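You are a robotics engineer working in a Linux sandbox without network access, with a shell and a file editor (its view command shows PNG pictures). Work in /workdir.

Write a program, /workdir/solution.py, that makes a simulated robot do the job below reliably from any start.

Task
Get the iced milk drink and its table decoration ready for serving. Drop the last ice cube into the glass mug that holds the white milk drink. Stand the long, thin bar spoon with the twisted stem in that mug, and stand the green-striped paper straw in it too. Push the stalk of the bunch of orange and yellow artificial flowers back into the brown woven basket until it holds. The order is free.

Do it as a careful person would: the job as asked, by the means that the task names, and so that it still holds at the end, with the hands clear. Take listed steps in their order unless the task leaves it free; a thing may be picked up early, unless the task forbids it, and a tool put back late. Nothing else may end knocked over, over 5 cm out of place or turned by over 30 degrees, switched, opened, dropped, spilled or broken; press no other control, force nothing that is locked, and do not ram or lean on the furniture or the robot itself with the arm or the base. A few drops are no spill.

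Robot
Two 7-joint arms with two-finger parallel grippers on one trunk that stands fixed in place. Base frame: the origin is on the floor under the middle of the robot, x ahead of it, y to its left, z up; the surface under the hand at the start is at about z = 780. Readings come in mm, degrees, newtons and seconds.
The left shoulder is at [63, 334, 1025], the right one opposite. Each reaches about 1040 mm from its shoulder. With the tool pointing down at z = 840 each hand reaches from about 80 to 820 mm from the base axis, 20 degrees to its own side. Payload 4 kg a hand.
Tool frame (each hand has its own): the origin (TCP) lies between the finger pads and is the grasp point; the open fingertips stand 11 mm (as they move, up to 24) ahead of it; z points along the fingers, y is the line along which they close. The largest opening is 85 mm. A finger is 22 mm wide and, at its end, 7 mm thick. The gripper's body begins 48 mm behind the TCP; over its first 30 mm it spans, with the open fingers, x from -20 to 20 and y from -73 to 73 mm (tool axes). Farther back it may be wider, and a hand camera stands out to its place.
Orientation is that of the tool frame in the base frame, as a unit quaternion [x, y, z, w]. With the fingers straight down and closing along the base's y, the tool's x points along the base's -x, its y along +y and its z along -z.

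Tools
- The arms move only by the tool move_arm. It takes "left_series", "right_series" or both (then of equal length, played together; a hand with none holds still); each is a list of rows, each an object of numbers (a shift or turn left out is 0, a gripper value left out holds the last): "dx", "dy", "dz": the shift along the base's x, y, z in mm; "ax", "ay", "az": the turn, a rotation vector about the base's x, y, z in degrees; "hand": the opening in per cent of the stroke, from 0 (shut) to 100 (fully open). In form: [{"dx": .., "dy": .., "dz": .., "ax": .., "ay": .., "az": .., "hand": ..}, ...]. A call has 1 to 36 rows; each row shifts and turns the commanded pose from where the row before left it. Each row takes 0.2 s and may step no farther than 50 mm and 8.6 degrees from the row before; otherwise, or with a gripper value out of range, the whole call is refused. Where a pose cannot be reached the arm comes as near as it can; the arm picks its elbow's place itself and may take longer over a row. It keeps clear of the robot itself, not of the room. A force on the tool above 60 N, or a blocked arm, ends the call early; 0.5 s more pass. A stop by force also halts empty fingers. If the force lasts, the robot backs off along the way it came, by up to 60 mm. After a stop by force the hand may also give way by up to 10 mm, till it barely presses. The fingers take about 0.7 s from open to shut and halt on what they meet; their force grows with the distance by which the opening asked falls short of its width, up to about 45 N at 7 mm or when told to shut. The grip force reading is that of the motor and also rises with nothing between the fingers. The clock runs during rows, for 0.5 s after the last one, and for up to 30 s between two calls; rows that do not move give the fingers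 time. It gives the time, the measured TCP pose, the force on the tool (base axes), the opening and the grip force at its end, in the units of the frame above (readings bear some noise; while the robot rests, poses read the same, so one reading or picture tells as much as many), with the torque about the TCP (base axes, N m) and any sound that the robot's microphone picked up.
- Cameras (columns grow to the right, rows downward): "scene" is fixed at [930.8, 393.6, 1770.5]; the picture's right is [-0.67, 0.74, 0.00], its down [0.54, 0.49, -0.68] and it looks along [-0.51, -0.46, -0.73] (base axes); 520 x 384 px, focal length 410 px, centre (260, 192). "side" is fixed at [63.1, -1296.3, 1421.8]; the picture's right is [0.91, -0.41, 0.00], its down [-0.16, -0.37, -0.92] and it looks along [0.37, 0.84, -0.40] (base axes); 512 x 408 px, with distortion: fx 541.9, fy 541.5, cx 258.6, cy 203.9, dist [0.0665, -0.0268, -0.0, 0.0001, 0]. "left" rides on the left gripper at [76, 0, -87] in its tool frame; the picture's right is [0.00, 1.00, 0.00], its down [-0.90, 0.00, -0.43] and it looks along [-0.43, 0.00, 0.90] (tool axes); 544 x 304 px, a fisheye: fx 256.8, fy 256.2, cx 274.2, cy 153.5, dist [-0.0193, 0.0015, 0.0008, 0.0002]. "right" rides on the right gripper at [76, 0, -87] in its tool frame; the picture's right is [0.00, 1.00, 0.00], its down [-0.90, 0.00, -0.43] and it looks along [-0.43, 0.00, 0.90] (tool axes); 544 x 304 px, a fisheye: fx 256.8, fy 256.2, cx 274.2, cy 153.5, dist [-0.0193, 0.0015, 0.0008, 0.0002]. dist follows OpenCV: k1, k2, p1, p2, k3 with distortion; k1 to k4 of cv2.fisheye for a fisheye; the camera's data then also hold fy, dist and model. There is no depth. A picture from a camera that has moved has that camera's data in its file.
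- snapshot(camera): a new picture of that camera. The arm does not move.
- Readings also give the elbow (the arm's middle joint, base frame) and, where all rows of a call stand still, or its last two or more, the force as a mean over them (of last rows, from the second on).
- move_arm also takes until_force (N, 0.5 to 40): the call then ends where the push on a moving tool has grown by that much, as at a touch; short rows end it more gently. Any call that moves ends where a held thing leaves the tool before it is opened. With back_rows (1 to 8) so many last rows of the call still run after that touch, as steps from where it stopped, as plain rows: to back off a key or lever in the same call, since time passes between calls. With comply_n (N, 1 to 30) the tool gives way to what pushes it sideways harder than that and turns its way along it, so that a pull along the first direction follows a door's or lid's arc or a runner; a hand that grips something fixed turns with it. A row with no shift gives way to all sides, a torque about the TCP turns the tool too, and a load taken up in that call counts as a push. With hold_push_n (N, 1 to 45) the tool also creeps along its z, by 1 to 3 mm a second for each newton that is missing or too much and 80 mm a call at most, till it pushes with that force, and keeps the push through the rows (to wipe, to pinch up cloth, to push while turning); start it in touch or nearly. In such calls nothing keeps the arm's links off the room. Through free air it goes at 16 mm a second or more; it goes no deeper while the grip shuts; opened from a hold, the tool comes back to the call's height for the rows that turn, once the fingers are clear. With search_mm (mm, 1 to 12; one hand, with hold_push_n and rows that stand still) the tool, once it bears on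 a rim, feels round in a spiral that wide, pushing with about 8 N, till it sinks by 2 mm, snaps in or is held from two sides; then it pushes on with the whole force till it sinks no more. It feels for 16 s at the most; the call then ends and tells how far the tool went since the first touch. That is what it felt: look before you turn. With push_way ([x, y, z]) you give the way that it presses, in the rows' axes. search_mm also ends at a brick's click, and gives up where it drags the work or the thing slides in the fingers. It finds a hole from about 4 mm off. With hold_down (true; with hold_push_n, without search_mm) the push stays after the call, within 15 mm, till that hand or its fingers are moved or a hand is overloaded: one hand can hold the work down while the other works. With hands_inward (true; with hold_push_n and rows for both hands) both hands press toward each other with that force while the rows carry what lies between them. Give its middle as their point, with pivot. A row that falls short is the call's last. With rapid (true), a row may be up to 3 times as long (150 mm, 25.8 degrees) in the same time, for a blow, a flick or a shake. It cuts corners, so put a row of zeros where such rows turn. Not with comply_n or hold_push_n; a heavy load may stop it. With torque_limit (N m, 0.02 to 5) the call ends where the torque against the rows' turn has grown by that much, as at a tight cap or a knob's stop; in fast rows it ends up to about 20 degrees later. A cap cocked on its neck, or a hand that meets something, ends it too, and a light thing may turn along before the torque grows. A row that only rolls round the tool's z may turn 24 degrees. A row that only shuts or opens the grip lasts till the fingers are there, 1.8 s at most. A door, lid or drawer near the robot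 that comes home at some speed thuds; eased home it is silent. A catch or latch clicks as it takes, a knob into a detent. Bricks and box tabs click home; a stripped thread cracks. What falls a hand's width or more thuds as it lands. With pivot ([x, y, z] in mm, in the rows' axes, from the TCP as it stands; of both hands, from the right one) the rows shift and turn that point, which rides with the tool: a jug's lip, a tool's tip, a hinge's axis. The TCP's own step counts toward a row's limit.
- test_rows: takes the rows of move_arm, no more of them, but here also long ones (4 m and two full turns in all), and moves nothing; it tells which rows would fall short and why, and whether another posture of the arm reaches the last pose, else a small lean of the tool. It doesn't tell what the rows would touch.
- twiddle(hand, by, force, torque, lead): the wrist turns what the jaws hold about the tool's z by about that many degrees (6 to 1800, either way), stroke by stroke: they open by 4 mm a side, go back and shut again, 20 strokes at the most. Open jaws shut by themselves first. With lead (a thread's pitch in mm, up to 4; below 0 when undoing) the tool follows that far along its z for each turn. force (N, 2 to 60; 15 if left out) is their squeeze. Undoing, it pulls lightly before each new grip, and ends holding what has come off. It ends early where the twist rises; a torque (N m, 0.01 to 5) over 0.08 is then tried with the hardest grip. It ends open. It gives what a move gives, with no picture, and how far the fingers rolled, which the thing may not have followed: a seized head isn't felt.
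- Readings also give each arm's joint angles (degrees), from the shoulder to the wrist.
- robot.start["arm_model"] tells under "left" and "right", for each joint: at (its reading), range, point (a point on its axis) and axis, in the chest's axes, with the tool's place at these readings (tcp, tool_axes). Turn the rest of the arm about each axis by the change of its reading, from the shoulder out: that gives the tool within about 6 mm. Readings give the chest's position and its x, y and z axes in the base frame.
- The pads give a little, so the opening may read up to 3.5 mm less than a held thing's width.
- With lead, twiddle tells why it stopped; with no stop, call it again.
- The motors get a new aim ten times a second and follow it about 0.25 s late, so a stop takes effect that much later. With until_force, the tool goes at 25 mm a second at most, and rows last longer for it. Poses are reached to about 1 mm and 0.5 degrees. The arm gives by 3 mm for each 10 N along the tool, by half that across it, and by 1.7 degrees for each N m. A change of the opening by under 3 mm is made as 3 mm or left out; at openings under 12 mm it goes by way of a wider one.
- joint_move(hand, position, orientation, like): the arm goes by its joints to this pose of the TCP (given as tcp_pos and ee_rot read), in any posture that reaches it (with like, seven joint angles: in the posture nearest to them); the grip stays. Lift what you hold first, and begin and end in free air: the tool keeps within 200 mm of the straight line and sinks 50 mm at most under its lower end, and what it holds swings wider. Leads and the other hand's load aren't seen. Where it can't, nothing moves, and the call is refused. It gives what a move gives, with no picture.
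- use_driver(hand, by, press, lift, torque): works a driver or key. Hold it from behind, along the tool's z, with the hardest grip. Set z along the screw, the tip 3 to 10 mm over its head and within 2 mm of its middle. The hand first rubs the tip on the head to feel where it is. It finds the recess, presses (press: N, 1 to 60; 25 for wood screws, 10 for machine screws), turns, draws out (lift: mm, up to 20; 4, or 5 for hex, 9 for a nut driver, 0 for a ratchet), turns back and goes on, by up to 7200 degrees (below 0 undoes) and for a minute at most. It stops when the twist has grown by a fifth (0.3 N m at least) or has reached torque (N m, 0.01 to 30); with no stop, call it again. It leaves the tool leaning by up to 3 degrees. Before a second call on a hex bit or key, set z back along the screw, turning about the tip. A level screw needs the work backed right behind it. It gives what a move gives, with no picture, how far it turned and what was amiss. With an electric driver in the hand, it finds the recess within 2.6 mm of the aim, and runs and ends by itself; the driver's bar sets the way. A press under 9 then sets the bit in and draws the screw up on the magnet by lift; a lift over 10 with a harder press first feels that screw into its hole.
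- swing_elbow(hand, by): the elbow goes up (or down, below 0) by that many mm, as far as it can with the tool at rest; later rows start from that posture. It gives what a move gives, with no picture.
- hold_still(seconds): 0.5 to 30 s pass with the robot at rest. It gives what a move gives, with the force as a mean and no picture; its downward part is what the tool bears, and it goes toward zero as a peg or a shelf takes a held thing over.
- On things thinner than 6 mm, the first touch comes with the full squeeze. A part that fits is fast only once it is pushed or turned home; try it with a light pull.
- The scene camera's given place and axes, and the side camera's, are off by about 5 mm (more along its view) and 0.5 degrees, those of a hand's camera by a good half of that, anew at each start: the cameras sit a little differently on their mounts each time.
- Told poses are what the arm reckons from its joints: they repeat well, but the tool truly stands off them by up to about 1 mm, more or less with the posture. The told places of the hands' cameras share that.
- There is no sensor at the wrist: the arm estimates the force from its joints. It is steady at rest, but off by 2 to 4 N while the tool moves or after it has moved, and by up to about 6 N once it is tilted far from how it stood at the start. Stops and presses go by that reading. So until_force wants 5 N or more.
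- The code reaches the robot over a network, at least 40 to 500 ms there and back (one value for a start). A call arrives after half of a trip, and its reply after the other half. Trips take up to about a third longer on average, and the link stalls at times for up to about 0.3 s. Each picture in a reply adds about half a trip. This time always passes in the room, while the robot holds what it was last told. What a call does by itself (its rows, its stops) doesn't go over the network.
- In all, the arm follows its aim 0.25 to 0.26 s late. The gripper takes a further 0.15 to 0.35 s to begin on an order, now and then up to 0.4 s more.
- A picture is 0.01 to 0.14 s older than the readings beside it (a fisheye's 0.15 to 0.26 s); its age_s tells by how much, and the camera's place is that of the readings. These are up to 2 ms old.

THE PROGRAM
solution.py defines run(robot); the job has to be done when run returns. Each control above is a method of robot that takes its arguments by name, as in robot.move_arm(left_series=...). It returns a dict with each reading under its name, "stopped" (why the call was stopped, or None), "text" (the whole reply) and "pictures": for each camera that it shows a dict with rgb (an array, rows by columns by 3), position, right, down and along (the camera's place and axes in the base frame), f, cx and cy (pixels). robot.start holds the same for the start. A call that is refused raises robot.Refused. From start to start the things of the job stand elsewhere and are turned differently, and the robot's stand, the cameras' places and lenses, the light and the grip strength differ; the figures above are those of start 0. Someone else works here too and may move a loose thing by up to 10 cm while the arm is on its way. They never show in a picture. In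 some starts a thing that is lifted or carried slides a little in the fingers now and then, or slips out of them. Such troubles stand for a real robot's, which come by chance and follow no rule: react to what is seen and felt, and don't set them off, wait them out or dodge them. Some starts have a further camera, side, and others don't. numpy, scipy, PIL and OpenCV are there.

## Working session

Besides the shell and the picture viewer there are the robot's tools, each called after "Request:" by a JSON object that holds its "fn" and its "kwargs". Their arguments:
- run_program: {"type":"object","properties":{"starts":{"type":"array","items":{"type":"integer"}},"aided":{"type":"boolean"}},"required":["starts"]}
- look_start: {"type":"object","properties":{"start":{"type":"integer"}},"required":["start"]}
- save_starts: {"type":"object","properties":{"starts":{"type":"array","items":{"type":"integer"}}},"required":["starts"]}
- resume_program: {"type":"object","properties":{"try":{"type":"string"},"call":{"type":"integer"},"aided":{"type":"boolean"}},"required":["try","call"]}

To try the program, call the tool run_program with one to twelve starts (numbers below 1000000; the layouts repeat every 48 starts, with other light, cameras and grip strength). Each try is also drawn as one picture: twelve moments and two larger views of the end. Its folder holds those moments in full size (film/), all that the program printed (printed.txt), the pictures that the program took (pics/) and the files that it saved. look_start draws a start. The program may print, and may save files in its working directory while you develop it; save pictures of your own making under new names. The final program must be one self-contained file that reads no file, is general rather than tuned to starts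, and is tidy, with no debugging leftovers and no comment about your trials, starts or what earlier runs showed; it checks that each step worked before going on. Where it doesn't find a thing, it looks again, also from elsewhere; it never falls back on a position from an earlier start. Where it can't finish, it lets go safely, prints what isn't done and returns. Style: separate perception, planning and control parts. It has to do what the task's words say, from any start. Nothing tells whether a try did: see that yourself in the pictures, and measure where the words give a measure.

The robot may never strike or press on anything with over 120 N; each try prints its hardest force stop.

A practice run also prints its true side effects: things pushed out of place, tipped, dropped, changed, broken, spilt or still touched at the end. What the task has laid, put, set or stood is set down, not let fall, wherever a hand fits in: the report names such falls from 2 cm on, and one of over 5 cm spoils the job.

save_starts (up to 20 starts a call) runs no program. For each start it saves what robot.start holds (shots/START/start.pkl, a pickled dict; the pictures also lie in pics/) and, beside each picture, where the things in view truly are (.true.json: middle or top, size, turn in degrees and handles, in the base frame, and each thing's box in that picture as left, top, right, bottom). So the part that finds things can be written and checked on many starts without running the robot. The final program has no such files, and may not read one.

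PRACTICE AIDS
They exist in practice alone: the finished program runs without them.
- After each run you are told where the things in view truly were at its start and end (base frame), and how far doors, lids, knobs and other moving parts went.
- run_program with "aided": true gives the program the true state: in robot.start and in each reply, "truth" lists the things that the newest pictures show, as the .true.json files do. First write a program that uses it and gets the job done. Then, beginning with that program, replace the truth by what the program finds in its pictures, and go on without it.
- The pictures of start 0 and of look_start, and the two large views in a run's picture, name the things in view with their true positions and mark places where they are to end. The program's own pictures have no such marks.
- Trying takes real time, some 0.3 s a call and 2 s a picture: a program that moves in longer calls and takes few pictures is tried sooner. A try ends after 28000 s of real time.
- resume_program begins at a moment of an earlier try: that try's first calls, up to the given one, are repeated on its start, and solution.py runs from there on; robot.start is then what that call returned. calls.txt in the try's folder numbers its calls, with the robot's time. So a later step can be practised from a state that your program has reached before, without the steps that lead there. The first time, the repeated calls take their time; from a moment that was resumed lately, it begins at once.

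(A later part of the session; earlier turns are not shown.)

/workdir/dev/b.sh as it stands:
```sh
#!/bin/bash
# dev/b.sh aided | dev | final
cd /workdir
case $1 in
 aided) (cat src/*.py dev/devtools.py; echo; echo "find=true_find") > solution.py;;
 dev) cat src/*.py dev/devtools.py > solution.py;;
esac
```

```bash
cd /workdir && cat src/b_z.py src/c_task.py src/d_control.py
```

```text
# The bunch: the origin is the stalk's tip, z runs along the stalk; its parts are balls (x, y, z, radius)

BUNCH_PARTS = {
    "orange": [(55, -26, 106, 9), (70, -33, 107, 8), (73, -17, 105, 10), (57, -12, 105, 10), (48, 7, 99, 7),
               (83, 14, 80, 5), (91, 20, 90, 4), (72, 20, 84, 8), (85, 26, 87, 5), (74, 30, 87, 7), (39, 19, 101, 7),
               (15, 18, 94, 13), (34, 64, 89, 7), (25, 58, 100, 8), (23, 72, 80, 8), (11, 68, 89, 9),
               (-11, 56, 94, 14), (-10, 46, 115, 7), (-25, 55, 95, 13), (-26, 47, 111, 9), (-57, 29, 116, 8),
               (-64, 12, 103, 13)],
    "yellow": [(17.4, -8.5, 139.3, 11), (-58, -11, 105, 9), (-21, -43, 111, 4), (42, -14, 115, 8.5), (38, 3, 109, 7),
               (27, 3, 134, 7), (38, 13, 118, 9), (30, 17, 133, 6), (15, 11, 133, 10), (-40, 37, 128, 9)],
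    "leaf": [(-25, -8, 91, 15), (-47, -16, 93, 11), (-11, -35, 102, 13), (-10, -48, 104, 9), (5, -26, 97, 16),
             (22, -28, 95, 11), (6, 1, 77, 19), (77, 15, 97, 4), (63, 16, 92, 7), (37, 20, 86, 14), (12, 49, 97, 9),
             (9, 37, 94, 10), (-14, 37, 100, 12), (-27, 40, 87, 18), (-21, 19, 84, 17), (-46, 9, 107, 10),
             (-50, 9, 93, 19)] + [(0, 0, z, STALK_RADIUS) for z in np.arange(4, STALK_LENGTH + 4, 6.5)]}
BUNCH = np.vstack(list(BUNCH_PARTS.values()))
BLOOMS = BUNCH[BUNCH[:, 2] > STALK_LENGTH + 10]
BUNCH_MIDDLE, CROWN = np.array([5.0, 12.0, 100.0]), np.array(BUNCH_PARTS["yellow"][0][:3])


class Flowers:
    """The orange, yellow and green of one view around a place, to be compared with the balls of the bunch."""

    COLOURS = np.repeat(np.float32([[0.75, 0.1, 0], [0, 0.8, 0.15], [0, 0, 0.9]]),
                        [len(balls) for balls in BUNCH_PARTS.values()], 0)

    def __init__(self, view, place, pitch):
        self.eye, self.pitch = view.eye.p, pitch
        distance = norm(place - self.eye)
        step, half = view.focal[0] * pitch / max(distance, 120), view.focal[0] * math.asin(min(1, 135 / distance))
        low, high = np.clip(view.project(place) + [[-half], [half]], 0, view.rgb.shape[1::-1])
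        self.rays = view.rays(Sheet(low, high, step).xy).astype(np.float32)
        self.seen, self.colours = view.sample(self.eye + self.rays, blur(view.flowers, step / 3))

    def painted(self, pose):
        centres = (pose.to_room(BUNCH[:, :3]) - self.eye).astype(np.float32)
        order = np.argsort(norm(centres))
        ahead = np.maximum(self.rays @ centres[order].T, 0)
        aside = np.sqrt(np.maximum((centres[order] ** 2).sum(1) - ahead ** 2, 0))
        passing = np.clip(0.5 + (aside - np.float32(BUNCH[order, 3])) / (1.3 * self.pitch), 0, 1).cumprod(-1)
        return -np.diff(passing, prepend=np.float32(1)) @ self.COLOURS[order]

    def misfit(self, pose, smear):
        return blur((self.painted(pose) - self.colours) * self.seen[..., None], 0.1 + smear / self.pitch).ravel()

    def overlap(self, pose):
        painted, colours = (image * self.seen[..., None] for image in (self.painted(pose), self.colours))
        return np.array([2 * (painted * colours).sum(), (painted ** 2 + colours ** 2).sum() + 10])


def match_bunch(sights, guess, spread, smear):
    """Gauss-Newton fit of the bunch near a guess; gives the overlap (up to 1) and the pose."""
    def misfit(x):
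        pose = varied(guess, x[None] @ spread)[0]
        return np.concatenate([sight.misfit(pose, smear) * (1 + smear / 4) for sight in sights] + [x])

    x, nudges = np.zeros(len(spread)), 0.7 / norm(spread)
    for _ in range(8):
        here = misfit(x)
        slopes = np.column_stack([misfit(x + nudge) - here for nudge in np.diag(nudges)]) / nudges
        x = x - 1.3 * np.linalg.solve(slopes.T @ slopes, slopes.T @ here)
    pose = varied(guess, x[None] @ spread)[0]
    shared, total = sum(sight.overlap(pose) for sight in sights)
    return shared / total, pose


def nearest_views(views, place, count=3):
    return sorted(views, key=lambda view: view.sample(place + ring(60))[0].mean() ** 2 / norm(place - view.eye.p))[-count:]


def follow_bunch(views, pose, spread, least=0.7):
    """The bunch near a pose, if the views bear it out."""
    for pitch, smear in ((6, 9), (3, 0)):
        middle = pose.to_room(BUNCH_MIDDLE)
        sights = [Flowers(view, middle, pitch) for view in nearest_views(views, middle)]
        score, pose = match_bunch(sights, pose, spread, smear)
    best_fit.fits = [(score, pose)]  # DEV
    return pose if score >= least else None


def lying_bunch(middle, azimuth, roll):
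    """The pose in which the bunch rests on the stalk's tip and on its lowest blooms."""
    rise = np.degrees(np.arctan2(BLOOMS[:, 3] - BLOOMS[:, :3] @ heading(roll) - STALK_RADIUS, BLOOMS[:, 2])).max()
    R = frame(heading(azimuth, rise), UP) @ turn(UP, -roll)
    return Pose(at_height(middle - R @ BUNCH_MIDDLE, STICK_LEVEL), R)


def lying_spread(pose):
    return np.vstack([np.diag([15, 15, 1, 0, 0, 0])[:3], hinge(pose, 80, UP, 10), hinge(pose, 0, pose.z, 8),
                      hinge(pose, 0, unit(np.cross(pose.z, UP)), 2)])


def find_bunch(views, around, expected):
    """The bunch is a heap of orange, yellow and green. It lies on the table, unless it is expected to stand."""
    if expected and stands(expected):
        turns = [hinge(expected, 0, axis, 4) for axis in np.eye(3)]
        return follow_bunch(views, expected, np.vstack([np.diag([4, 4, 4, 0, 0, 0])[:3], turns]))
    found = expected and follow_bunch(views, expected, lying_spread(expected), 0.74)
    if found:
        return found
    rough = [Cue(name, [np.vstack([ring(20, 0, 6), ring(45, 0, 10)])], None, 0.3) for name in ("bloom", "leaf")]
    fits = []
    for spot in likely_spots(views, rough, TABLE + 60, around, 2):
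        sights = [Flowers(view, spot, 9) for view in nearest_views(views, spot)]
        guesses = [lying_bunch(spot, azimuth, roll) for azimuth in range(0, 360, 30) for roll in range(0, 360, 30)]
        guesses.sort(key=lambda pose: sum((sight.misfit(pose, 12) ** 2).sum() for sight in sights))
        fits += [match_bunch(sights, pose, lying_spread(pose), 9) for pose in guesses[:6]]
    _, pose = max(fits, key=lambda fit: fit[0], default=(0, None))
    return pose and follow_bunch(views, pose, lying_spread(pose))


def held_bunch(view, held):
    """The bunch's pose in the hand that took this view: it may have slid and turned between the pads."""
    pose, across = view.tool * held, view.tool.R[:, 1]
    pads, deep = pose.to_tool(view.tool.p)[2], np.cross(across, pose.z)
    spread = np.array([hinge(pose, pads, across, 5), hinge(pose, pads, pose.z, 6), [*(pose.z * 3), 0, 0, 0],
                       [*(deep * 0.7), 0, 0, 0]])
    found = follow_bunch([view], pose, spread, 0.66)
    return found and view.tool.inverse() * found


FINDERS = {"mug": find_mug, "basket": find_basket, "ice": find_ice, "bunch": find_bunch,
           "spoon": partial(find_stick, "spoon"), "straw": partial(find_stick, "straw")}


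def middle_of(name, pose):
    return pose.to_room(BUNCH_MIDDLE if name == "bunch" else [0, 0, STICK_LENGTH.get(name, 0) / 2])


def stands(pose):
    """Whether a stick or the bunch is about upright."""
    return pose.z[2] > 0.75


@dataclass
class Hold:
    """How a part is taken: the opening on the way in, the widths that tell it is held, its depth along the fingers."""
    opening: float
    widths: tuple
    depth: float


HOLDS = {"ice": Hold(38, (18, 36), 14), "bunch": Hold(22, (5, 12), 19), "crown": Hold(44, (15, 26), 18),
         "spoon": Hold(28, (2, 9), 21.3), "straw": Hold(28, (3.5, 8), 21.3)}
STICK_HOLD, STICK_LEAN = {"straw": 168.0, "spoon": 212.0}, 22.0
STALK_HOLD, STALK_SLANT, STALK_LEAN = 39.0, 15.0, 10.0


def side_of(hand):
    return 1 if hand == "left" else -1


def shape_of(name, pose):
    """Balls that cover a thing."""
    if name == "mug":
        balls = np.array([[0, 0, -35, 57], [0, 0, -95, 57]], float)
    elif name == "basket":
        balls = np.column_stack([ring(25, 0, 8), np.full(8, 32)])
    elif name == "bunch":
        balls = BLOOMS + [0, 0, 0, 3]
    elif name in STICK_LENGTH:
        balls = rod_balls([0, 0, 0], [0, 0, STICK_LENGTH[name]], 8)
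        balls[:, 3] += stands(pose) * balls[:, 2] / 20
    else:
        balls = np.array([[0, 0, 0, 15]], float)
    return carried(balls, pose)


def rest_poses(hand):
    place = np.array([330, 500 * side_of(hand), TABLE + 370])
    return [(0, [Pose(place, frame(-UP, heading(azimuth)))]) for azimuth in range(0, 360, 90)]


def survey_poses(hand):
    """Poses from which one hand's camera sees its half of the table, each turned another way."""
    side = side_of(hand)
    spots = [(430, 380, 450, 75), (760, 260, 450, 0), (430, 160, 450, -75), (450, 290, 310, 180)]
    eyes = [(np.array([x, y * side, TABLE + height]), heading(top * side)) for x, y, height, top in spots]
    return [Pose.looking(eye, eye - UP, top) for eye, top in eyes]


def search_spots(last_seen):
    """Where to look for a thing: where it was last, then all over the table, the nearest spots first."""
    spots = list(Sheet(WORKTOP[0] + 130, WORKTOP[1] - 200, 220).at(TABLE).reshape(-1, 3))
    if last_seen is None:
        return spots
    return [at_height(last_seen, TABLE)] + sorted(spots, key=lambda spot: norm(spot - last_seen))


def watch_poses(target, azimuths, rises, distance, rolls=(0, 90, 180, 270)):
    """Options that aim a hand's camera at the target; the first of the rises is the best."""
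    options = []
    for azimuth, rise, roll in itertools.product(azimuths, rises, rolls):
        out = heading(azimuth, rise)
        pose = Pose.looking(target + out * distance, target, turn(out, roll) @ heading(azimuth, rise + 90))
        options.append((abs(rise - rises[0]), [pose]))
    return options


def ice_grasps(ice):
    """Options (hover, near, grip, lifted) that take the cube by two faces, best by those away from the bowl's wall."""
    options = []
    for quarter, tilt, top in itertools.product(range(4), (0, 12, 24, 34), (1, -1)):
        azimuth = azimuth_of(ice.R[:, 0]) + 90 * quarter
        R = frame(heading(azimuth, tilt - 90), top * heading(azimuth))
        grip = Pose.placing([0, 0, HOLDS["ice"].depth], ice.p + UP * (3 + tilt / 12), R)
        near = grip.shifted(-grip.z * 60)
        options.append((tilt + 150 * (quarter % 2), [near.shifted(UP * 135), near, grip, grip.shifted(UP * 175)]))
    return options


def ice_drops(held, mug):
    """Options (hover, release) that hold the cube a little below the mug's rim."""
    options = []
    for azimuth, tilt in itertools.product(range(0, 360, 30), (0, 8, -8)):
        R = frame(heading(azimuth, tilt - 90), heading(azimuth))
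        options.append((2 * abs(tilt), [Pose.placing(held.p, mug.p + UP * height, R) for height in (85, -25)]))
    return options


def reversed_stick(name, stick):
    return Pose(stick.to_room([0, 0, STICK_LENGTH[name]]), stick.R * [1, -1, -1])


def stick_grasps(name, stick):
    """Options (hover, near, grip, lifted) that pinch a lying stick near its upper end."""
    options = []
    for end in [stick] + ([reversed_stick(name, stick)] if name == "straw" else []):
        spot = end.to_room([0, 0, STICK_HOLD[name]])
        for top, tilt, roll in itertools.product((1, -1), (0, 10, -10), (0, 5, -5)):
            R = frame(-UP, top * end.z) @ turn([0, 1, 0], tilt) @ turn([1, 0, 0], roll)
            grip = Pose.placing([0, 0, HOLDS[name].depth], spot + UP * (abs(tilt) / 6 + abs(roll) / 12), R)
            options.append((35 * (1 - top) + 12 * abs(tilt) + 10 * abs(roll),
                            [grip.shifted(UP * height) for height in (195, 55, 0, 205)]))
    return options


def leaning(held, azimuth, lean):
    """The tool's orientation that lets a held rod lean so far to azimuth, away from the hand."""
    return frame(heading(azimuth, 90 - lean), heading(azimuth)) @ frame(held.z, UP).T


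def stick_entry(mug, held, azimuth, neighbour):
    """Poses (hover, in the mouth, on the bottom, back, away) that stand a held stick in the mug, leaning to azimuth.
    It passes above a neighbour that already stands there, on the side of that one's foot."""
    ahead, aside = heading(azimuth), heading(azimuth + 90)
    aside = aside * (-14 * np.sign(neighbour.z @ aside) if neighbour else 0)
    feet = [mug.p + aside / 2 - ahead * 5 + UP * 45, mug.p + aside - ahead * 14 - UP * 45,
            at_height(mug.p + aside - ahead * 22, MUG_FLOOR + 1)]
    poses = [Pose.placing(held.p, foot, leaning(held, azimuth, STICK_LEAN)) for foot in feet]
    back = poses[-1].shifted(-poses[-1].z * 70 + UP * 15)
    return poses + [back, Pose(at_height(back.p, TABLE + 340), back.R)]


def stick_entries(mug, held, shoulder, neighbour):
    """Options that let a first stick lean well to one side of the arm, and a second one across the first."""
    options = []
    for azimuth in range(-180, 180, 12):
        if neighbour:
            cost = 2 * abs(angle_between(heading(azimuth), at_height(neighbour.z, 0)) - 75)
        else:
            cost = angle_between(heading(azimuth), heading(azimuth_of(mug.p - shoulder) + 45))
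        if cost < 100:
            options.append((cost, stick_entry(mug, held, azimuth, neighbour)))
    return options


def stalk_grasps(bunch):
    """Options (hover, near, grip, lifted) that take the stalk crosswise, with the camera toward the blooms: best
    where the hand is clear of them, and the camera sees past them to the stalk's tip."""
    options = []
    for around in range(-180, 180, 10):
        out = heading(around)
        R = frame(-turn(np.cross(out, UP), STALK_SLANT) @ out, UP)
        grip = Pose.placing([0, 0, HOLDS["bunch"].depth], UP * STALK_HOLD, R)
        near = grip.shifted(43 * out - 25 * UP)
        hand = clearance(carried(hand_balls(HOLDS["bunch"].opening), grip), BLOOMS)
        sight = clearance(rod_balls(grip.to_room(CAMERA_AT), out * 10, 0), BLOOMS)
        grip, near = bunch * grip, bunch * near
        if grip.z[2] < -0.45:
            cost = 12 * max(0, 5 - hand) + 20 * np.clip(10 - sight, 0, 5) + 20 * (1 + grip.z[2])
            options.append((cost, [near.shifted(UP * 160), near, grip, grip.shifted(UP * 200)]))
    return options


def stalk_entry(hole, held, azimuth, ahead, height, lean=STALK_LEAN):
    """The pose that holds the stalk, leaning to azimuth, with its tip so far ahead of and above the hole."""
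    return Pose.placing(held.p, hole + heading(azimuth) * ahead + UP * height, leaning(held, azimuth, lean))


def stalk_entries(held, shoulder, basket):
    """Options (hover, close, in) that bring the stalk to the basket, leaning away from the arm."""
    toward = azimuth_of(basket.p - shoulder)
    return [(4 * abs(extra + 20), [stalk_entry(basket.p, held, toward + extra, ahead, height)
                                   for ahead, height in ((-20, 125), (8, 15), (3, -10))])
            for extra in range(-40, 41, 5)]


def crown_grasps(bunch):
    """Options (hover, near, pinch) that take the topmost berry ball of a bunch that stands: best from above, with
    the lower corners of the fingers clear of the blooms beside it."""
    hold, options = HOLDS["crown"], []
    corners = np.array([(x, y * side, 20, 3) for x in (-8, 8) for y in (13, 19, 26) for side in (1, -1)])
    beside = carried(np.array([(42, -14, 116, 9), (14, 11, 120, 13)]), bunch)
    for azimuth, pitch in itertools.product(range(-180, 180, 12), (88, 70, 55, 45, 36)):
        R = frame(heading(azimuth, -pitch), heading(azimuth, 90 - pitch))
        pinch = Pose.placing([-3 * R[2, 0], 0, hold.depth], bunch.to_room(CROWN), R)
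        cramped = max(0, 6 - clearance(carried(corners, pinch), beside))
        options.append(((88 - pitch) / 2 + 6 * cramped,
                        [pinch.shifted(-pinch.z * 90 + UP * 25), pinch.shifted(-pinch.z * 50), pinch]))
    return options


def put_backs(name, origin, held):
    """Options (hover, down) that set a held thing down where it was taken from."""
    options = []
    for yaw in range(-180, 180, 30) if name == "bunch" else (0,):
        down = origin.turned(turn(UP, yaw), middle_of(name, origin)) * held.inverse()
        if down.z[2] < -0.3:
            options.append((abs(yaw) / 3, [down.shifted(UP * 205), down.shifted(UP * 2)]))
    return options


# ======================================================================================
# Control
# ======================================================================================

class Robot:
    """Moves the arms and the fingers, takes pictures and keeps the latest readings."""

    STROKE = 85.0

    def __init__(self, robot):
        self.robot = robot
        self.reading = robot.start
        self.planner = Planner(robot.start)
        self.aim = {hand: self.pose(hand) for hand in HANDS}
        self.load = {hand: NOTHING for hand in HANDS}
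        self.mounting = {hand: Mounting() for hand in HANDS}

    def pose(self, hand):
        rotation = Rotation.from_quat(self.reading[hand + "_ee_rot"]).as_matrix()
        return Pose(np.array(self.reading[hand + "_tcp_pos"]), rotation)

    def joints(self, hand):
        return np.array(self.reading[hand + "_joint angles"])

    def width(self, hand):
        return self.reading[hand + "_width"]

    def squeeze(self, hand):
        return self.reading[hand + "_grip_force"]

    def push(self, hand):
        """The force with which the hand presses down."""
        return self.reading[hand + "_wrist_force"][2]

    def heard(self, sound):
        return any(line.startswith("heard") and sound in line for line in self.reading["text"].splitlines())

    def holds(self, hand, hold):
        return hold.widths[0] < self.width(hand) < hold.widths[1] and self.squeeze(hand) > 1.5

    def settle(self):
        self.reading = self.robot.hold_still(seconds=0.5)

    def view(self, hand, tag=""):
        self.settle()
        reply = self.robot.snapshot(camera=hand)
        view = View(reply["pictures"][hand], self.pose(hand), self.width(hand), self.mounting[hand])
        record(self, view, reply, hand, tag)  # DEV
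        return view

    def take(self, hand, reply):
        """Keeps the readings of a call that moved a hand; gives the reason if it was stopped."""
        self.reading = reply
        if reply["stopped"]:
            self.aim[hand] = self.pose(hand)
        return reply["stopped"]

    def send(self, hand, rows, **options):
        reply = self.robot.move_arm(**{hand + "_series": rows}, **options)
        trace("rows", hand, len(rows), options, reply)  # DEV
        return self.take(hand, reply)

    def feel(self, hand, *goals, step=30.0, **options):
        """Leads the tool through the poses by rows; gives the reason if it was stopped."""
        poses = [self.aim[hand]]
        for goal in goals:
            poses += poses[-1].steps_to(goal, step, min(8.0, step / 3))
        rows = []
        for a, b in zip(poses, poses[1:]):
            values = np.concatenate([b.p - a.p, Rotation.from_matrix(b.R @ a.R.T).as_rotvec(degrees=True)])
            rows.append(dict(zip(("dx", "dy", "dz", "ax", "ay", "az"), map(float, values))))
        for first in range(0, len(rows), 36):
            stopped = self.send(hand, rows[first:first + 36], **options)
            if stopped:
                return stopped
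        self.aim[hand] = poses[-1]
        return None

    def move(self, hand, *goals, **options):
        """Leads the tool through the poses by rows, where nothing should be in its way."""
        stopped = self.feel(hand, *goals, **options)
        if stopped:
            raise Trouble(f"the {hand} hand was {stopped}")

    def leave(self, hand, *goals, step=15.0):
        """Leads the tool out of a narrow place, and goes on if a thing slips from it on the way."""
        for goal in goals:
            if self.feel(hand, goal, step=step):
                self.feel(hand, goal, step=step)

    @contextmanager
    def venture(self, hand, *way_out):
        """However the block ends, the hand leaves by these poses."""
        try:
            yield
        finally:
            self.leave(hand, *way_out)

    def grip(self, hand, opening):
        rows = [{"hand": float(np.clip(100 * opening / self.STROKE, 0, 100))}]
        if self.send(hand, rows):
            self.send(hand, rows)

    def grip_gently(self, hand, width):
        """Takes a thin-walled thing. The fingers land up to a millimetre off what is asked, so they are asked for
        just under its width, and anew until they bear on it."""
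        for under in np.linspace(0.3, 0.7, 14):
            self.grip(hand, width - under)
            if self.squeeze(hand) >= 3.5:
                return
            self.grip(hand, width + 8)

    def hop(self, hand, q):
        """Goes to a nearby posture by the joints, or by rows where that is refused; tells whether it got there."""
        goal = self.planner.arms[hand].pose(q)
        try:
            reply = self.robot.joint_move(hand=hand, position=goal.p.tolist(), like=q.tolist(),
                                          orientation=Rotation.from_matrix(goal.R).as_quat().tolist())
        except self.robot.Refused:
            trace("refused")  # DEV
            self.move(hand, goal)
        else:
            trace("hop", hand, "", "", reply)  # DEV
            self.aim[hand] = goal
            if self.take(hand, reply):
                raise Trouble(f"the {hand} hand was {reply['stopped']}")
        return np.abs(self.joints(hand) - q).max() < 20 and norm(self.pose(hand).p - goal.p) < 10

    def travel(self, hand, options, things, target=NOTHING):
        """Cruises to the first pose of the best option that can be reached, and gives that option's poses."""
        other = other_hand(hand)
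        other_arm = self.planner.whole_arm(other, self.joints(other), self.width(other), self.load[other])
        room = Room(other_arm, things, target, self.load[hand], self.width(hand))
        for tries in (600, 1200, 2400):
            ranked = self.planner.choose(hand, self.joints(hand), options, room, tries)
            trace("ranked", hand, len(options), [(int(i), round(c)) for i, _, c in ranked[:4]])  # DEV
            for index, posture, _ in ranked[:5]:
                path = self.planner.route(hand, self.joints(hand), posture, room)
                if path is None:
                    continue
                if all(self.hop(hand, q) for q in self.planner.hops(hand, path)):
                    return options[index][1]
                break
        raise Unreachable(f"the {hand} arm finds no way to where it is needed")
```

```bash
cd /workdir && cat src/c_plan.py dev/devtools.py dev/load.py dev/showlog.py dev/tr.py dev/why.py
```

```text
# ======================================================================================
# Planning
# ======================================================================================

class Arm:
    """Kinematics of one arm; every method takes many postures at once."""

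    def __init__(self, model, chest, chest_axes):
        self.at = np.radians(model["at"])
        self.low, self.high = np.array(model["range"]).T
        self.points = np.array(model["point"] + [model["tcp"]]) @ chest_axes + chest
        self.axes = unit(np.array(model["axis"]) @ chest_axes)
        self.tool = (np.array(model["tool_axes"]) @ chest_axes).T
        self.skews = [np.cross(np.eye(3), axis) for axis in self.axes]
        self.shoulder = self.points[1]

    def chain(self, q):
        """Places of the joints and the TCP, the joints' axes, and the tool's orientation."""
        q = np.radians(np.atleast_2d(q)) - self.at
        sines, versines = np.sin(q)[..., None, None], 1 - np.cos(q)[..., None, None]
        rotation, points, axes = np.eye(3), [np.tile(self.points[0], (len(q), 1))], []
        for j, skew in enumerate(self.skews):
            rotation = rotation @ (np.eye(3) + sines[:, j] * skew + versines[:, j] * (skew @ skew))
            axes.append(rotation @ self.axes[j])
            points.append(points[-1] + rotation @ (self.points[j + 1] - self.points[j]))
        return np.stack(points, 1), np.stack(axes, 1), rotation @ self.tool

    def pose(self, q):
        points, _, tool = self.chain(q)
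        return Pose(points[0, -1], tool[0])

    def solve(self, p, R, q, rounds, margin):
        """Least joint motion from each posture to its pose, and whether the pose was reached."""
        for i in range(rounds + 1):
            points, axes, tool = self.chain(q)
            twist = Rotation.from_matrix(R @ tool.transpose(0, 2, 1)).as_rotvec()
            miss = np.hstack([(p - points[:, -1]) / 300, twist])
            if i == rounds:
                return q, norm(miss) < 0.004
            jacobian_t = np.concatenate([np.cross(axes, points[:, -1:] - points[:, :-1]) / 300, axes], 2)
            damping = (1e-4 + 0.05 * norm(miss) ** 2)[:, None, None] * np.eye(6)
            step = jacobian_t @ np.linalg.solve(jacobian_t.transpose(0, 2, 1) @ jacobian_t + damping, miss[..., None])
            q = np.clip(q + np.degrees(step[..., 0]), self.low + margin, self.high - margin)

    def slack(self, q):
        """Distance to the nearest joint limit, or to a straight elbow."""
        return np.minimum(np.minimum(q - self.low, self.high - q).min(-1), np.abs(q[..., 3]) - 8)


def hand_balls(opening):
    """Balls (x, y, z, radius in tool axes) that cover the hand, its camera and the wrist."""
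    side = opening / 2
    pairs = [(0, side + 3, 11, 12), (0, side + 6, -10, 14), (0, side + 12, -32, 22), (0, side / 3 + 41, -64, 23),
             (58, 28, -160, 24)]
    singles = [(0, 0, -80, 40), (0, 0, -120, 44), (0, 0, -165, 48), (0, 0, -215, 48), (0, 0, -265, 48),
               (84, 0, -100, 23), (55, 0, -118, 16), (-42, 0, -105, 27)]
    return np.array(pairs + [(x, -y, z, r) for x, y, z, r in pairs] + singles, float)


def rod_balls(a, b, radius):
    """Balls along the line from a to b."""
    count = max(2, math.ceil(norm(np.subtract(b, a)) / max(radius, 15)) + 1)
    return np.column_stack([np.linspace(a, b, count), np.full(count, radius)])


def carried(balls, pose):
    return np.column_stack([pose.to_room(balls[:, :3]), balls[:, 3]])


def clearance(balls, others):
    return (norm(balls[:, None, :3] - others[:, :3]) - balls[:, None, 3] - others[:, 3]).min()


@dataclass
class Room:
    """What one arm has to keep clear of, and what it carries. Only a cruising arm keeps clear of its target."""
    other_arm: np.ndarray
    things: np.ndarray
    target: np.ndarray
    load: np.ndarray
    opening: float


class Planner:
    """Chooses postures and finds ways between them."""

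    CRUISE = TABLE + 160
    UNSEEN = TABLE + 80
    STAND = TABLE - 35
    CEILING = TABLE + 680
    FARTHEST = 1060.0
    LINK_RADIUS = 55.0
    POST_RADIUS = 35.0
    WEIGHTS = np.array([1.0, 1.0, 0.7, 0.7, 0.6, 0.6, 0.5])

    def __init__(self, start):
        chest, axes = np.array(start["chest position"]), np.array(start["chest axes"])
        self.arms = {hand: Arm(start["arm_model"][hand], chest, axes) for hand in HANDS}
        self.random = np.random.default_rng(0)

    def balls(self, hand, q, opening=85.0, load=NOTHING):
        """Centres and radii of the balls of the links, the hand and the load, and how many are of the links."""
        points, _, tool = self.arms[hand].chain(q)
        shoulder, elbow, wrist = points[:, 1:2], points[:, 3:4], points[:, 5:6]
        links = np.concatenate([shoulder + (elbow - shoulder) * np.linspace(0, 1, 7)[:, None],
                                elbow + (wrist - elbow) * np.linspace(0.2, 1, 5)[:, None]], 1)
        local = np.vstack([hand_balls(opening), load])
        held = local[:, :3] @ tool.transpose(0, 2, 1) + points[:, -1:]
        radii = np.concatenate([np.full(links.shape[1], self.LINK_RADIUS), local[:, 3]])
        return np.concatenate([links, held], 1), radii, links.shape[1]

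    def column(self, hand):
        shoulder = self.arms[hand].shoulder
        return rod_balls(at_height(shoulder, self.STAND), shoulder, self.LINK_RADIUS)

    def whole_arm(self, hand, q, opening=85.0, load=NOTHING):
        centres, radii, _ = self.balls(hand, q, opening, load)
        return np.vstack([np.column_stack([centres[0], radii]), self.column(hand)])

    def gap(self, hand, q, room, cruising):
        """Least free space of each posture; only a cruising hand has to stay above all that stands on the table."""
        centres, radii, links = self.balls(hand, q, room.opening, room.load)
        lowest, over_table = centres[..., 2] - radii, centres[..., 0] + radii > 200
        floor = np.full(len(radii), self.CRUISE if cruising else self.UNSEEN)
        if not cruising:
            floor[links:] = np.where(np.vstack([hand_balls(0), room.load])[:, 2] > -200, -np.inf, self.UNSEEN - 20)

        def apart(part, balls):
            if not len(balls):
                return np.full(len(centres), np.inf)
            offsets = centres[:, part, None] - balls[..., :3]
            return (norm(offsets) - radii[part, None] - balls[..., 3]).min((1, 2))

        upper_arm = np.concatenate([centres[:, None, :6], np.full((len(centres), 1, 6, 1), self.LINK_RADIUS)], -1)
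        return np.min([(lowest - np.where(over_table, floor, self.STAND + 20)).min(1),
                       self.CEILING - centres[:, links, 2],
                       (self.FARTHEST - centres[..., 0] - radii).min(1) + (0 if cruising else 100),
                       (norm(centres[..., :2]) - radii - self.POST_RADIUS).min(1) - 25,
                       apart(slice(None), room.other_arm) - (30 if cruising else 5),
                       (apart(slice(None), np.vstack([room.things, room.target])) if cruising
                        else apart(slice(len(radii) - len(room.load)), room.things) / 2),
                       apart(slice(links - 2, None), self.column(hand)) - 20,
                       apart(slice(links, None), upper_arm) - 15], 0)

    def follow(self, hand, q, paths, room):
        """Least joint slack and least free space when each posture is led along its list of poses by rows."""
        arm, length = self.arms[hand], max(map(len, paths))
        slack, gap = arm.slack(q), np.full(len(q), np.inf)
        for i in range(length):
            poses = [path[min(i, len(path) - 1)] for path in paths]
            q, reached = arm.solve(np.array([s.p for s in poses]), np.array([s.R for s in poses]), q, 4, 0)
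            slack = np.where(reached, np.minimum(slack, arm.slack(q)), -1)
            gap = np.minimum(gap, self.gap(hand, q, room, False))
        return q, slack, gap

    def choose(self, hand, q_now, options, room, tries=600):
        """Ranks (option, posture) pairs. An option is (cost, poses): the arm cruises to the first pose and goes
        through the others by rows."""
        if not options:
            return []
        arm = self.arms[hand]
        each = max(6, tries // len(options))
        index = np.repeat(np.arange(len(options)), each)
        seeds = self.random.uniform(arm.low + 15, arm.high - 15, (len(index), 7))
        seeds[::each] = q_now
        seeds[1::each] = q_now + self.random.normal(0, 25, (len(options), 7))
        first = [poses[0] for _, poses in options]
        q, reached = arm.solve(np.array([s.p for s in first])[index], np.array([s.R for s in first])[index],
                               seeds, 30, 4)
        q, index = q[reached], index[reached]
        if len(q):
            clear = self.gap(hand, q, room, True) > 0
            q, index = q[clear], index[clear]
        if not len(q):
            return []
        paths = {i: self.rows_of(options[i][1]) for i in set(index)}
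        _, slack, gap = self.follow(hand, q, [paths[i] for i in index], room)
        elbow = arm.chain(q)[0][:, 3, 2]
        cost = (np.array([options[i][0] for i in index]) + 0.25 * norm((q - q_now) * self.WEIGHTS)
                + 4 * np.maximum(0, 18 - slack) + 3 * np.maximum(0, 25 - gap) + 0.1 * np.maximum(0, 1200 - elbow))
        return [(index[k], q[k], cost[k]) for k in np.argsort(cost) if slack[k] > 2 and gap[k] > 0]

    @staticmethod
    def rows_of(poses):
        return poses[:1] + [step for a, b in zip(poses, poses[1:]) for step in a.steps_to(b, 30, 8)]

    def route(self, hand, start, goal, room):
        """Postures between which the joints can turn evenly without touching anything, or None."""
        arm = self.arms[hand]
        least = min(0.0, self.gap(hand, start, room, True)[0] - 1)

        def free(a, b):
            count = int(np.abs(b - a).max() / 3) + 2
            return self.gap(hand, np.linspace(a, b, count), room, True).min() >= least

        if free(start, goal):
            return [start, goal]
        trees = [[start], [goal]]
        parents = [[None], [None]]

        def grow(side, target):
            near = int(np.argmin(norm((np.array(trees[side]) - target) * self.WEIGHTS)))
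            way = target - trees[side][near]
            new = trees[side][near] + way * min(1, 40 / max(norm(way), 1e-6))
            if not free(trees[side][near], new):
                return None
            trees[side].append(new)
            parents[side].append(near)
            return new

        def branch(side):
            nodes, i = [], len(trees[side]) - 1
            while i is not None:
                nodes.append(trees[side][i])
                i = parents[side][i]
            return nodes

        for i in range(400):
            target = start + (goal - start) * self.random.random() + self.random.normal(0, 20 + i / 5, 7)
            new = grow(i % 2, np.clip(target, arm.low + 5, arm.high - 5))
            met = new
            while met is not None:
                met = grow(1 - i % 2, new)
                if met is not None and np.allclose(met, new):
                    return self.shortened(branch(0)[::-1] + branch(1)[1:], free)
        return None

    @staticmethod
    def shortened(path, free):
        short, i = [path[0]], 0
        while i < len(path) - 1:
            i = next(j for j in range(len(path) - 1, i, -1) if j == i + 1 or free(path[i], path[j]))
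            short.append(path[i])
        return short

    def hops(self, hand, path):
        """Cuts a route into pieces over which the tool stays near its straight line."""
        arm, cut = self.arms[hand], []

        def split(a, b):
            track = arm.chain(np.linspace(a, b, 9))[0][:, -1]
            if np.abs(b - a).max() > 60 or norm(track - np.linspace(track[0], track[-1], 9)).max() > 35:
                split(a, (a + b) / 2)
                split((a + b) / 2, b)
            else:
                cut.append(b)

        for a, b in zip(path, path[1:]):
            split(a, b)
        return cut


import pickle, time, os
LOG=[]; TRACE=open('trace.txt','w') if not os.getcwd().endswith('workdir') else open('/dev/null','w')
def trace(*a):
    if a and isinstance(a[-1],dict) and 'clock' in a[-1]:
        r=a[-1]; h=a[1]
        extra=[l for l in r['text'].split('\n') if not l.startswith(('left_','right_','chest','clock','left joints','right joints'))]
        print(f"[{r['clock']:.1f}]",*[x for x in a[:-1] if x not in ('',{})],'p',r[h+'_tcp_pos'],'q',[round(x) for x in r[h+'_joint angles']],'F',r[h+'_wrist_force'],'w',r[h+'_width'],r[h+'_grip_force'],*extra,file=TRACE)
    else: print('   ',*a,file=TRACE)
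    TRACE.flush()
def truth(r):
    T={}
    for x in r.get('truth',[]):
        if 'centre' in x: T[x['name']]=x
        else: T[x['name']+'_top']=x
    return T
def record(bot,view,reply,hand,tag):
    view.truth=truth(reply); bot.last=view; trace('view',len(LOG),hand,tag)
    LOG.append(dict(tag=tag,hand=hand,picture=reply['pictures'][hand],tool=(view.tool.p,view.tool.R),opening=view.opening,truth=view.truth,mount=bot.mounting[hand].error.copy(),
       reading={k:v for k,v in bot.reading.items() if k not in ('text','truth','pictures')}))
def save_log(): pickle.dump(LOG,open('log.pkl','wb'))
def variant():
    n=int(open('/workdir/tmp/variant').read()); open('/workdir/tmp/variant','w').write(str(n+1)); return n
NAMES={'ice':'ice cube','mug':'glass mug_top','basket':'woven flower basket','bunch':'artificial flower bunch','straw':'paper straw','spoon':'bar spoon','bowl':'glass ice bowl'}
FC=np.array([11.2,10.8,75.])
def flower_near(t,guess):
    """pose of the bunch that agrees with centre, yaw, tilt, nearest to the guess"""
    def pose(x): return Rotation.from_rotvec(x).as_matrix()@guess.R
    def res(x):
        R=pose(x); ax=R@turn(UP,102.5)[:,0]
        return np.r_[(azimuth_of(ax)-t['yaw']+180)%360-180,angle_between(R[:,2],UP)-t['tilt'],np.degrees(x)*.2]
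    R=pose(optimize.least_squares(res,np.zeros(3)+1e-4).x)
    return Pose(np.array(t['centre'])-R@FC,R)
def flower_rest(t):
    c=np.array(t['centre']); best=None
    for up in np.arange(-180,180,1.):
        a=heading(0,90-t['tilt']); u0=unit(UP-a*(UP@a)); u=turn(a,-up)@u0; F=np.column_stack([u,np.cross(a,u),a])
        x=turn(a,102.5)@u; y=np.cross(a,x); ext=(133*abs(x[2])+173*abs(y[2])+150*a[2])/2
        e=abs(784+(F@FC)[2]-c[2])+0.3*abs(ext-(t['foot_top_z'][1]-c[2]))+(0 if -70<up<15 else .7)
        if best is None or e<best[0]: best=(e,up,turn(UP,t['yaw']-azimuth_of(x))@F)
    return Pose(c-best[2]@FC,best[2])
def true_pose(name,T,near=None):
    t=T.get(NAMES[name])
    if t is None: return None
    if name=='mug': return Pose(at_height(t['top'],MUG_RIM))
    c=np.array(t['centre'],float)
    if name=='basket': return Pose(at_height(c,FOAM_LEVEL))
    if name=='bowl': return Pose(at_height(c,BOWL_RIM))
    if name=='ice':
        y=t['yaw']
        if near is not None: y0=azimuth_of(near.R[:,0]); y=y0+(y-y0+45)%90-45
        return Pose(c,turn(UP,y))
    if name=='bunch':
        if c[2]>875 and near is not None: return flower_near(t,near)
        return flower_rest(t)
    d=-heading(t['yaw'])
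    if name=='straw' and near is not None and d@near.z<0: d=-d
    return Pose(at_height(c,783)-d*STICK_LENGTH[name]/2,frame(d,UP))
def true_find(name,views,near):
    for v in views[::-1]:
        p=true_pose(name,v.truth,near)
        if p is not None: return p
    if name=='mug' and near is not None: print('mug not in truth'); return near
def judged(name,views,found):
    fits=getattr(best_fit,'fits',[]); s=' '.join('%.2f'%f[0] for f in fits[:6]); e=''
    t=next((v.truth[NAMES[name]] for v in views[::-1] if NAMES[name] in getattr(v,'truth',{})),None)
    if t is not None:
        c=np.array(t['top'] if name=='mug' else t['centre'],float)
        if found: e=(found.to_room(FC) if name=='bunch' else middle_of(name,found))-c; e='err '+str(np.round(e[:2] if name in('mug','basket') else e,1))+(' BIG' if norm(e[:2])>7 else '')
        else: e='true '+str(c)
    trace('FOUND' if found else 'NOTFOUND',name,found and np.round(middle_of(name,found)),e,'scores',s)
    if LOG: LOG[-1].setdefault('found',[]).append((name,len(views),found and (found.p,found.R)))
import glob,sys
sys.path.insert(0,'/workdir/dev')
for f in sorted(glob.glob('/workdir/src/*.py')): exec(compile(open(f).read(),f,'exec'))
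exec(open('/workdir/dev/devtools.py').read())
np.set_printoptions(precision=3,suppress=True,linewidth=200)
def start(n): return pickle.load(open(f'/workdir/shots/{n}/start.pkl','rb'))

from mont import mont
RUNS=sorted(glob.glob('/workdir/runs/046_*')+glob.glob('/workdir/runs/047_*'))
def views_of(d,cal=True):
    out=[]; M={h:Mounting() for h in HANDS}
    for k,e in enumerate(pickle.load(open(d+'/log.pkl','rb'))):
        v=View(e['picture'],Pose(*e['tool']),e['opening'],M[e['hand']])
        v.tag,v.hand,v.truth,v.k,v.reading=e['tag'],e['hand'],e['truth'],k,e['reading']; out.append(v)
    if cal:
        f=d+'/cal.pkl'
        if not os.path.exists(f):
            for h in HANDS: calibrate([v for v in out if v.hand==h and v.tag=='survey'][:4])
            pickle.dump({h:(M[h].error,M[h].cast) for h in HANDS},open(f,'wb'))
        for h,(e,c) in pickle.load(open(f,'rb')).items(): M[h].error,M[h].cast=e,c
    return out
def show(ims,cols,scale=1,lab=None):
    if os.path.exists('/workdir/tmp/m.png'): os.remove('/workdir/tmp/m.png')
    mont([np.ascontiguousarray(i if i.ndim==3 else np.dstack([i]*3)).astype(np.uint8) for i in ims],'/workdir/tmp/m.png',cols,scale,lab)
"""showlog.py RUN 'tag,tag|idx' cols scale [gamma]"""
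import pickle,sys,glob
sys.path.insert(0,'dev')
from mont import mont
import numpy as np
ims=[];lab=[]
for run in sys.argv[1].split(','):
    d=sorted(glob.glob(f'runs/{run}'))[0]; L=pickle.load(open(d+'/log.pkl','rb'))
    g=float(sys.argv[5]) if len(sys.argv)>5 else 1
    for k,e in enumerate(L):
        if any((t.isdigit() and int(t)==k) or (not t.isdigit() and t in e['tag']) for t in sys.argv[2].split(',')):
            ims.append(((e['picture']['rgb']/255.)**g*255).astype(np.uint8)); lab.append(f"{d[5:]} {k} {e['hand']} {e['tag']}")
mont(ims,'tmp/m.png',int(sys.argv[3]),float(sys.argv[4]),lab)
"""tr.py RUN names [from to]: truth per view"""
import pickle,sys,glob
d=sorted(glob.glob(f'runs/{sys.argv[1]}'))[0]; L=pickle.load(open(d+'/log.pkl','rb'))
a,b=(int(sys.argv[3]),int(sys.argv[4])) if len(sys.argv)>3 else (0,999)
last={}
for k,e in list(enumerate(L))[a:b]:
    out=[]
    for n,t in e['truth'].items():
        if any(x in n for x in sys.argv[2].split(',')) and 'centre' in t:
            s=f"{[int(x) for x in t['centre']]} y{int(t.get('yaw',0))} t{t.get('tilt')}"
            if last.get(n)!=s: out.append(n.split()[-1]+' '+s)
            last[n]=s
    if out: print(k,e['hand'],e['tag'],*out)
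"""why does the planner fail: python dev/why.py START"""
import sys; n=sys.argv[1]; sys.argv=sys.argv[:1]
exec(open('/workdir/dev/mock.py').read())
np.set_printoptions(precision=0,suppress=True,linewidth=200)
R=G['Robot']; ot=R.travel
def travel(s,hand,options,things,*a,**k):
    try: return ot(s,hand,options,things,*a,**k)
    except G['Unreachable']:
        pl=s.planner; arm=pl.arms[hand]; room=s.room(hand,things,*a,**k); rows=[]
        for i,(c,poses) in enumerate(options):
            seeds=pl.random.uniform(arm.low+15,arm.high-15,(40,7))
            q,ok=arm.solve(np.array([poses[0].p]*40),np.array([poses[0].R]*40),seeds,30,4)
            if not ok.any(): continue
            q=q[ok]; g=pl.gap(hand,q,room,True); _,sl,g2=pl.follow(hand,q,[pl.rows_of(poses)]*len(q),room)
            j=np.argmax(np.minimum(np.minimum(g,g2),sl)); rows.append((min(g[j],g2[j],sl[j]),i,round(G['azimuth_of'](poses[0].z)),round(G['angle_between'](poses[0].z,[0,0,-1])),'cruise',round(g[j]),'rows',round(g2[j]),'slack',round(sl[j])))
        print(len(rows),'of',len(options),'reach first pose; route from gap',pl.gap(hand,s.joints(hand),room,True))
        for r in sorted(rows,reverse=True)[:6]: print(r[1:])
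        raise
R.travel=travel; G['Job'].ATTEMPTS=1; G['run'](Mock(int(n)))
```

```bash
cd /workdir && dev/b.sh dev && python -c "import solution"
```

```text
(no output)
```

Request:
{"fn": "run_program", "kwargs": {"starts": [100,101,102,103], "aided": true}}

```text
start 100: the program ran to its end; ended at 1248 s after 749 calls; force stops 0; side effects: none; picture: runs/049_start100/film.png
truly, at the start (base frame, mm): ice cube middle [822.0, -274.0, 796.0], turned 143.0 degrees; glass mug middle [375.0, 53.0, 846.0], turned -80.0 degrees; bar spoon middle [443.0, -215.0, 784.0], turned 0.0 degrees; glass mug top [371.0, 76.0, 791.0], turned -80.0 degrees; paper straw middle [449.0, -339.0, 783.0], turned -110.0 degrees; woven flower basket middle [867.0, -129.0, 826.0], turned -172.0 degrees; artificial flower bunch middle [478.0, 304.0, 836.0], turned -138.0 degrees
truly, at the end (base frame, mm): ice cube middle [357.0, 90.0, 835.0], turned -148.0 degrees; glass mug middle [375.0, 53.0, 846.0], turned -80.0 degrees; bar spoon middle [334.0, 57.0, 917.0], turned 26.0 degrees; glass mug top [371.0, 76.0, 791.0], turned -80.0 degrees; paper straw middle [370.0, 97.0, 879.0], turned -52.0 degrees; woven flower basket middle [884.0, -134.0, 826.0], turned 161.0 degrees
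truly, parts that move: golden syrup bottle flip lid turns from 0 (shut) to 150 (open) degrees: -0 at the start, -0 to -0 on the way, -0 at the end; dial turns from 0 (shut) to 355 (open) degrees: 0 at the start, 0 to 0 on the way, 0 at the end; kitchen scale tare button slides from 0 (shut) to 2 (open) mm: -0 at the start, -0 to -0 on the way, -0 at the end
bunch: the fingers stand at 0 mm and do not hold the bunch
bunch: the fingers stand at 0 mm and do not hold the bunch
bunch: the fingers stand at 0 mm and do not hold the bunch
bunch: the fingers stand at 0 mm and do not hold the bunch
bunch: the fingers stand at 0 mm and do not hold the bunch
bunch: the fingers stand at 0 mm and do not hold the bunch
bunch: the fingers stand at 0 mm and do not hold the bunch
bunch: the fingers stand at 0 mm and do not hold the bunch
bunch: the fingers stand at 0 mm and do not hold the bunch
bunch: the fingers stand at 0 mm and do not hold the bunch
bunch: the fingers stand at 0 mm and do not hold the bunch
bunch: the fingers stand at 0 mm and do not hold the bunch
bunch: the fingers stand at 0 mm and do not hold the bunch
bunch: the fingers stand at 0 mm and do not hold the bunch
straw: the straw is not seen where it was
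Not done: push the flowers into the basket

start 101: the program ran to its end; ended at 1718 s after 954 calls; force stops 0; side effects: flower basket was pushed out of place; picture: runs/049_start101/film.png
truly, at the start (base frame, mm): ice cube middle [772.0, -374.0, 796.0], turned 143.0 degrees; glass mug middle [428.0, -18.0, 846.0], turned 1.0 degrees; bar spoon middle [360.0, -497.0, 784.0], turned -88.0 degrees; glass mug top [404.0, -18.0, 791.0], turned 1.0 degrees; paper straw middle [301.0, -191.0, 783.0], turned -83.0 degrees; woven flower basket middle [597.0, -241.0, 826.0], turned -39.0 degrees; artificial flower bunch middle [428.0, 204.0, 836.0], turned -138.0 degrees; clear plastic tub middle [650.0, 0.0, 812.0], turned -88.0 degrees; coconut jelly middle [649.0, 0.0, 790.0]
truly, at the end (base frame, mm): ice cube middle [393.0, -4.0, 835.0], turned 164.0 degrees; glass mug middle [428.0, -18.0, 846.0], turned 1.0 degrees; bar spoon middle [412.0, 22.0, 916.0], turned -98.0 degrees; glass mug top [404.0, -18.0, 791.0], turned 1.0 degrees; paper straw middle [300.0, -191.0, 783.0], turned -83.0 degrees; woven flower basket middle [665.0, -331.0, 826.0], turned -29.0 degrees
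truly, parts that move: golden syrup bottle flip lid turns from 0 (shut) to 150 (open) degrees: -0 at the start, -0 to -0 on the way, -0 at the end; dial turns from 0 (shut) to 355 (open) degrees: 0 at the start, 0 to 0 on the way, 0 at the end; kitchen scale tare button slides from 0 (shut) to 2 (open) mm: -0 at the start, -0 to -0 on the way, -0 at the end
ice: the ice is nowhere to be seen
bunch: the stalk does not find the hole
bunch: the stalk does not find the hole
bunch: the stalk does not find the hole
bunch: the stalk does not find the hole
bunch: the stalk does not find the hole
bunch: the stalk does not find the hole
bunch: the stalk does not find the hole
straw: the right arm finds no way to where it is needed
straw: the right arm finds no way to where it is needed
straw: the right arm finds no way to where it is needed
straw: the right arm finds no way to where it is needed
straw: the right arm finds no way to where it is needed
straw: the right arm finds no way to where it is needed
straw: the right arm finds no way to where it is needed
Not done: drop the ice cube into the mug; push the flowers into the basket; stand the straw in the mug

start 102: the program ran to its end; ended at 1141 s after 700 calls; force stops 0; side effects: none; picture: runs/049_start102/film.png
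truly, at the start (base frame, mm): ice cube middle [822.0, -274.0, 796.0], turned 143.0 degrees; glass mug middle [378.0, 41.0, 846.0], turned -157.0 degrees; bar spoon middle [381.0, -379.0, 784.0], turned -54.0 degrees; glass mug top [400.0, 50.0, 791.0], turned -157.0 degrees; paper straw middle [496.0, -140.0, 783.0], turned 118.0 degrees; woven flower basket middle [865.0, -102.0, 826.0], turned 176.0 degrees; artificial flower bunch middle [478.0, 304.0, 836.0], turned -138.0 degrees; spoon middle [670.0, -320.0, 789.0], turned -4.0 degrees
truly, at the end (base frame, mm): ice cube middle [381.0, 65.0, 834.0], turned -129.0 degrees; glass mug middle [378.0, 41.0, 846.0], turned -157.0 degrees; bar spoon middle [393.0, 90.0, 917.0], turned -75.0 degrees; glass mug top [400.0, 50.0, 791.0], turned -157.0 degrees; paper straw middle [428.0, 55.0, 901.0], turned -155.0 degrees; woven flower basket middle [866.0, -99.0, 826.0], turned 175.0 degrees
truly, parts that move: dial turns from 0 (shut) to 355 (open) degrees: 0 at the start, 0 to 0 on the way, 0 at the end; golden syrup bottle flip lid turns from 0 (shut) to 150 (open) degrees: -0 at the start, -0 to -0 on the way, -0 at the end; kitchen scale tare button slides from 0 (shut) to 2 (open) mm: -0 at the start, -0 to -0 on the way, -0 at the end
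bunch: the bunch is not seen where it was
bunch: the bunch is not seen where it was
bunch: the bunch is not seen where it was
bunch: the bunch is not seen where it was
bunch: the bunch is not seen where it was
bunch: the bunch is not seen where it was
bunch: the stalk does not find the hole
bunch: the left hand was stopped in row 3 (left hand): the held thing left the tool; the commanded pose is now the measured one
bunch: the bunch is nowhere to be seen
Not done: push the flowers into the basket

start 103: the program ran to its end; ended at 1325 s after 795 calls; force stops 0; side effects: flower basket was pushed out of place; picture: runs/049_start103/film.png
truly, at the start (base frame, mm): ice cube middle [772.0, -324.0, 796.0], turned 143.0 degrees; glass mug middle [371.0, 46.0, 846.0], turned 30.0 degrees; bar spoon middle [307.0, -358.0, 784.0], turned 72.0 degrees; glass mug top [350.0, 34.0, 791.0], turned 30.0 degrees; paper straw middle [364.0, -150.0, 783.0], turned -15.0 degrees; woven flower basket middle [582.0, -221.0, 826.0], turned -166.0 degrees; artificial flower bunch middle [428.0, 254.0, 836.0], turned -138.0 degrees; clear plastic tub middle [650.0, 50.0, 812.0], turned -88.0 degrees
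truly, at the end (base frame, mm): ice cube middle [333.0, 43.0, 835.0], turned 138.0 degrees; glass mug middle [371.0, 46.0, 846.0], turned 30.0 degrees; bar spoon middle [344.0, 74.0, 917.0], turned -83.0 degrees; glass mug top [350.0, 34.0, 791.0], turned 30.0 degrees; paper straw middle [327.0, 39.0, 884.0], turned -48.0 degrees; woven flower basket middle [637.0, -274.0, 826.0], turned -180.0 degrees; dial middle [590.0, -640.0, 828.0], turned to 0.0 degrees (shut 0.0, open 355.0); artificial flower bunch middle [621.0, -272.0, 877.0], turned -130.0 degrees
truly, parts that move: dial turns from 0 (shut) to 355 (open) degrees: 0 at the start, 0 to 0 on the way, 0 at the end; golden syrup bottle flip lid turns from 0 (shut) to 150 (open) degrees: -0 at the start, -0 to -0 on the way, -0 at the end; kitchen scale tare button slides from 0 (shut) to 2 (open) mm: -0 at the start, -0 to -0 on the way, -0 at the end
ice: the ice is nowhere to be seen
bunch: the fingers stand at 0 mm and do not hold the bunch
bunch: the fingers stand at 0 mm and do not hold the bunch
bunch: the fingers stand at 0 mm and do not hold the bunch
bunch: the fingers stand at 0 mm and do not hold the bunch
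bunch: the fingers stand at 0 mm and do not hold the bunch
bunch: the fingers stand at 0 mm and do not hold the bunch
bunch: the fingers stand at 0 mm and do not hold the bunch
bunch: the fingers stand at 0 mm and do not hold the bunch
bunch: the fingers stand at 0 mm and do not hold the bunch
bunch: the fingers stand at 0 mm and do not hold the bunch
bunch: the fingers stand at 0 mm and do not hold the bunch
bunch: the fingers stand at 0 mm and do not hold the bunch
bunch: the fingers stand at 0 mm and do not hold the bunch
bunch: the fingers stand at 0 mm and do not hold the bunch
bunch: the fingers stand at 0 mm and do not hold the bunch
bunch: the fingers stand at 0 mm and do not hold the bunch
Not done: drop the ice cube into the mug
```

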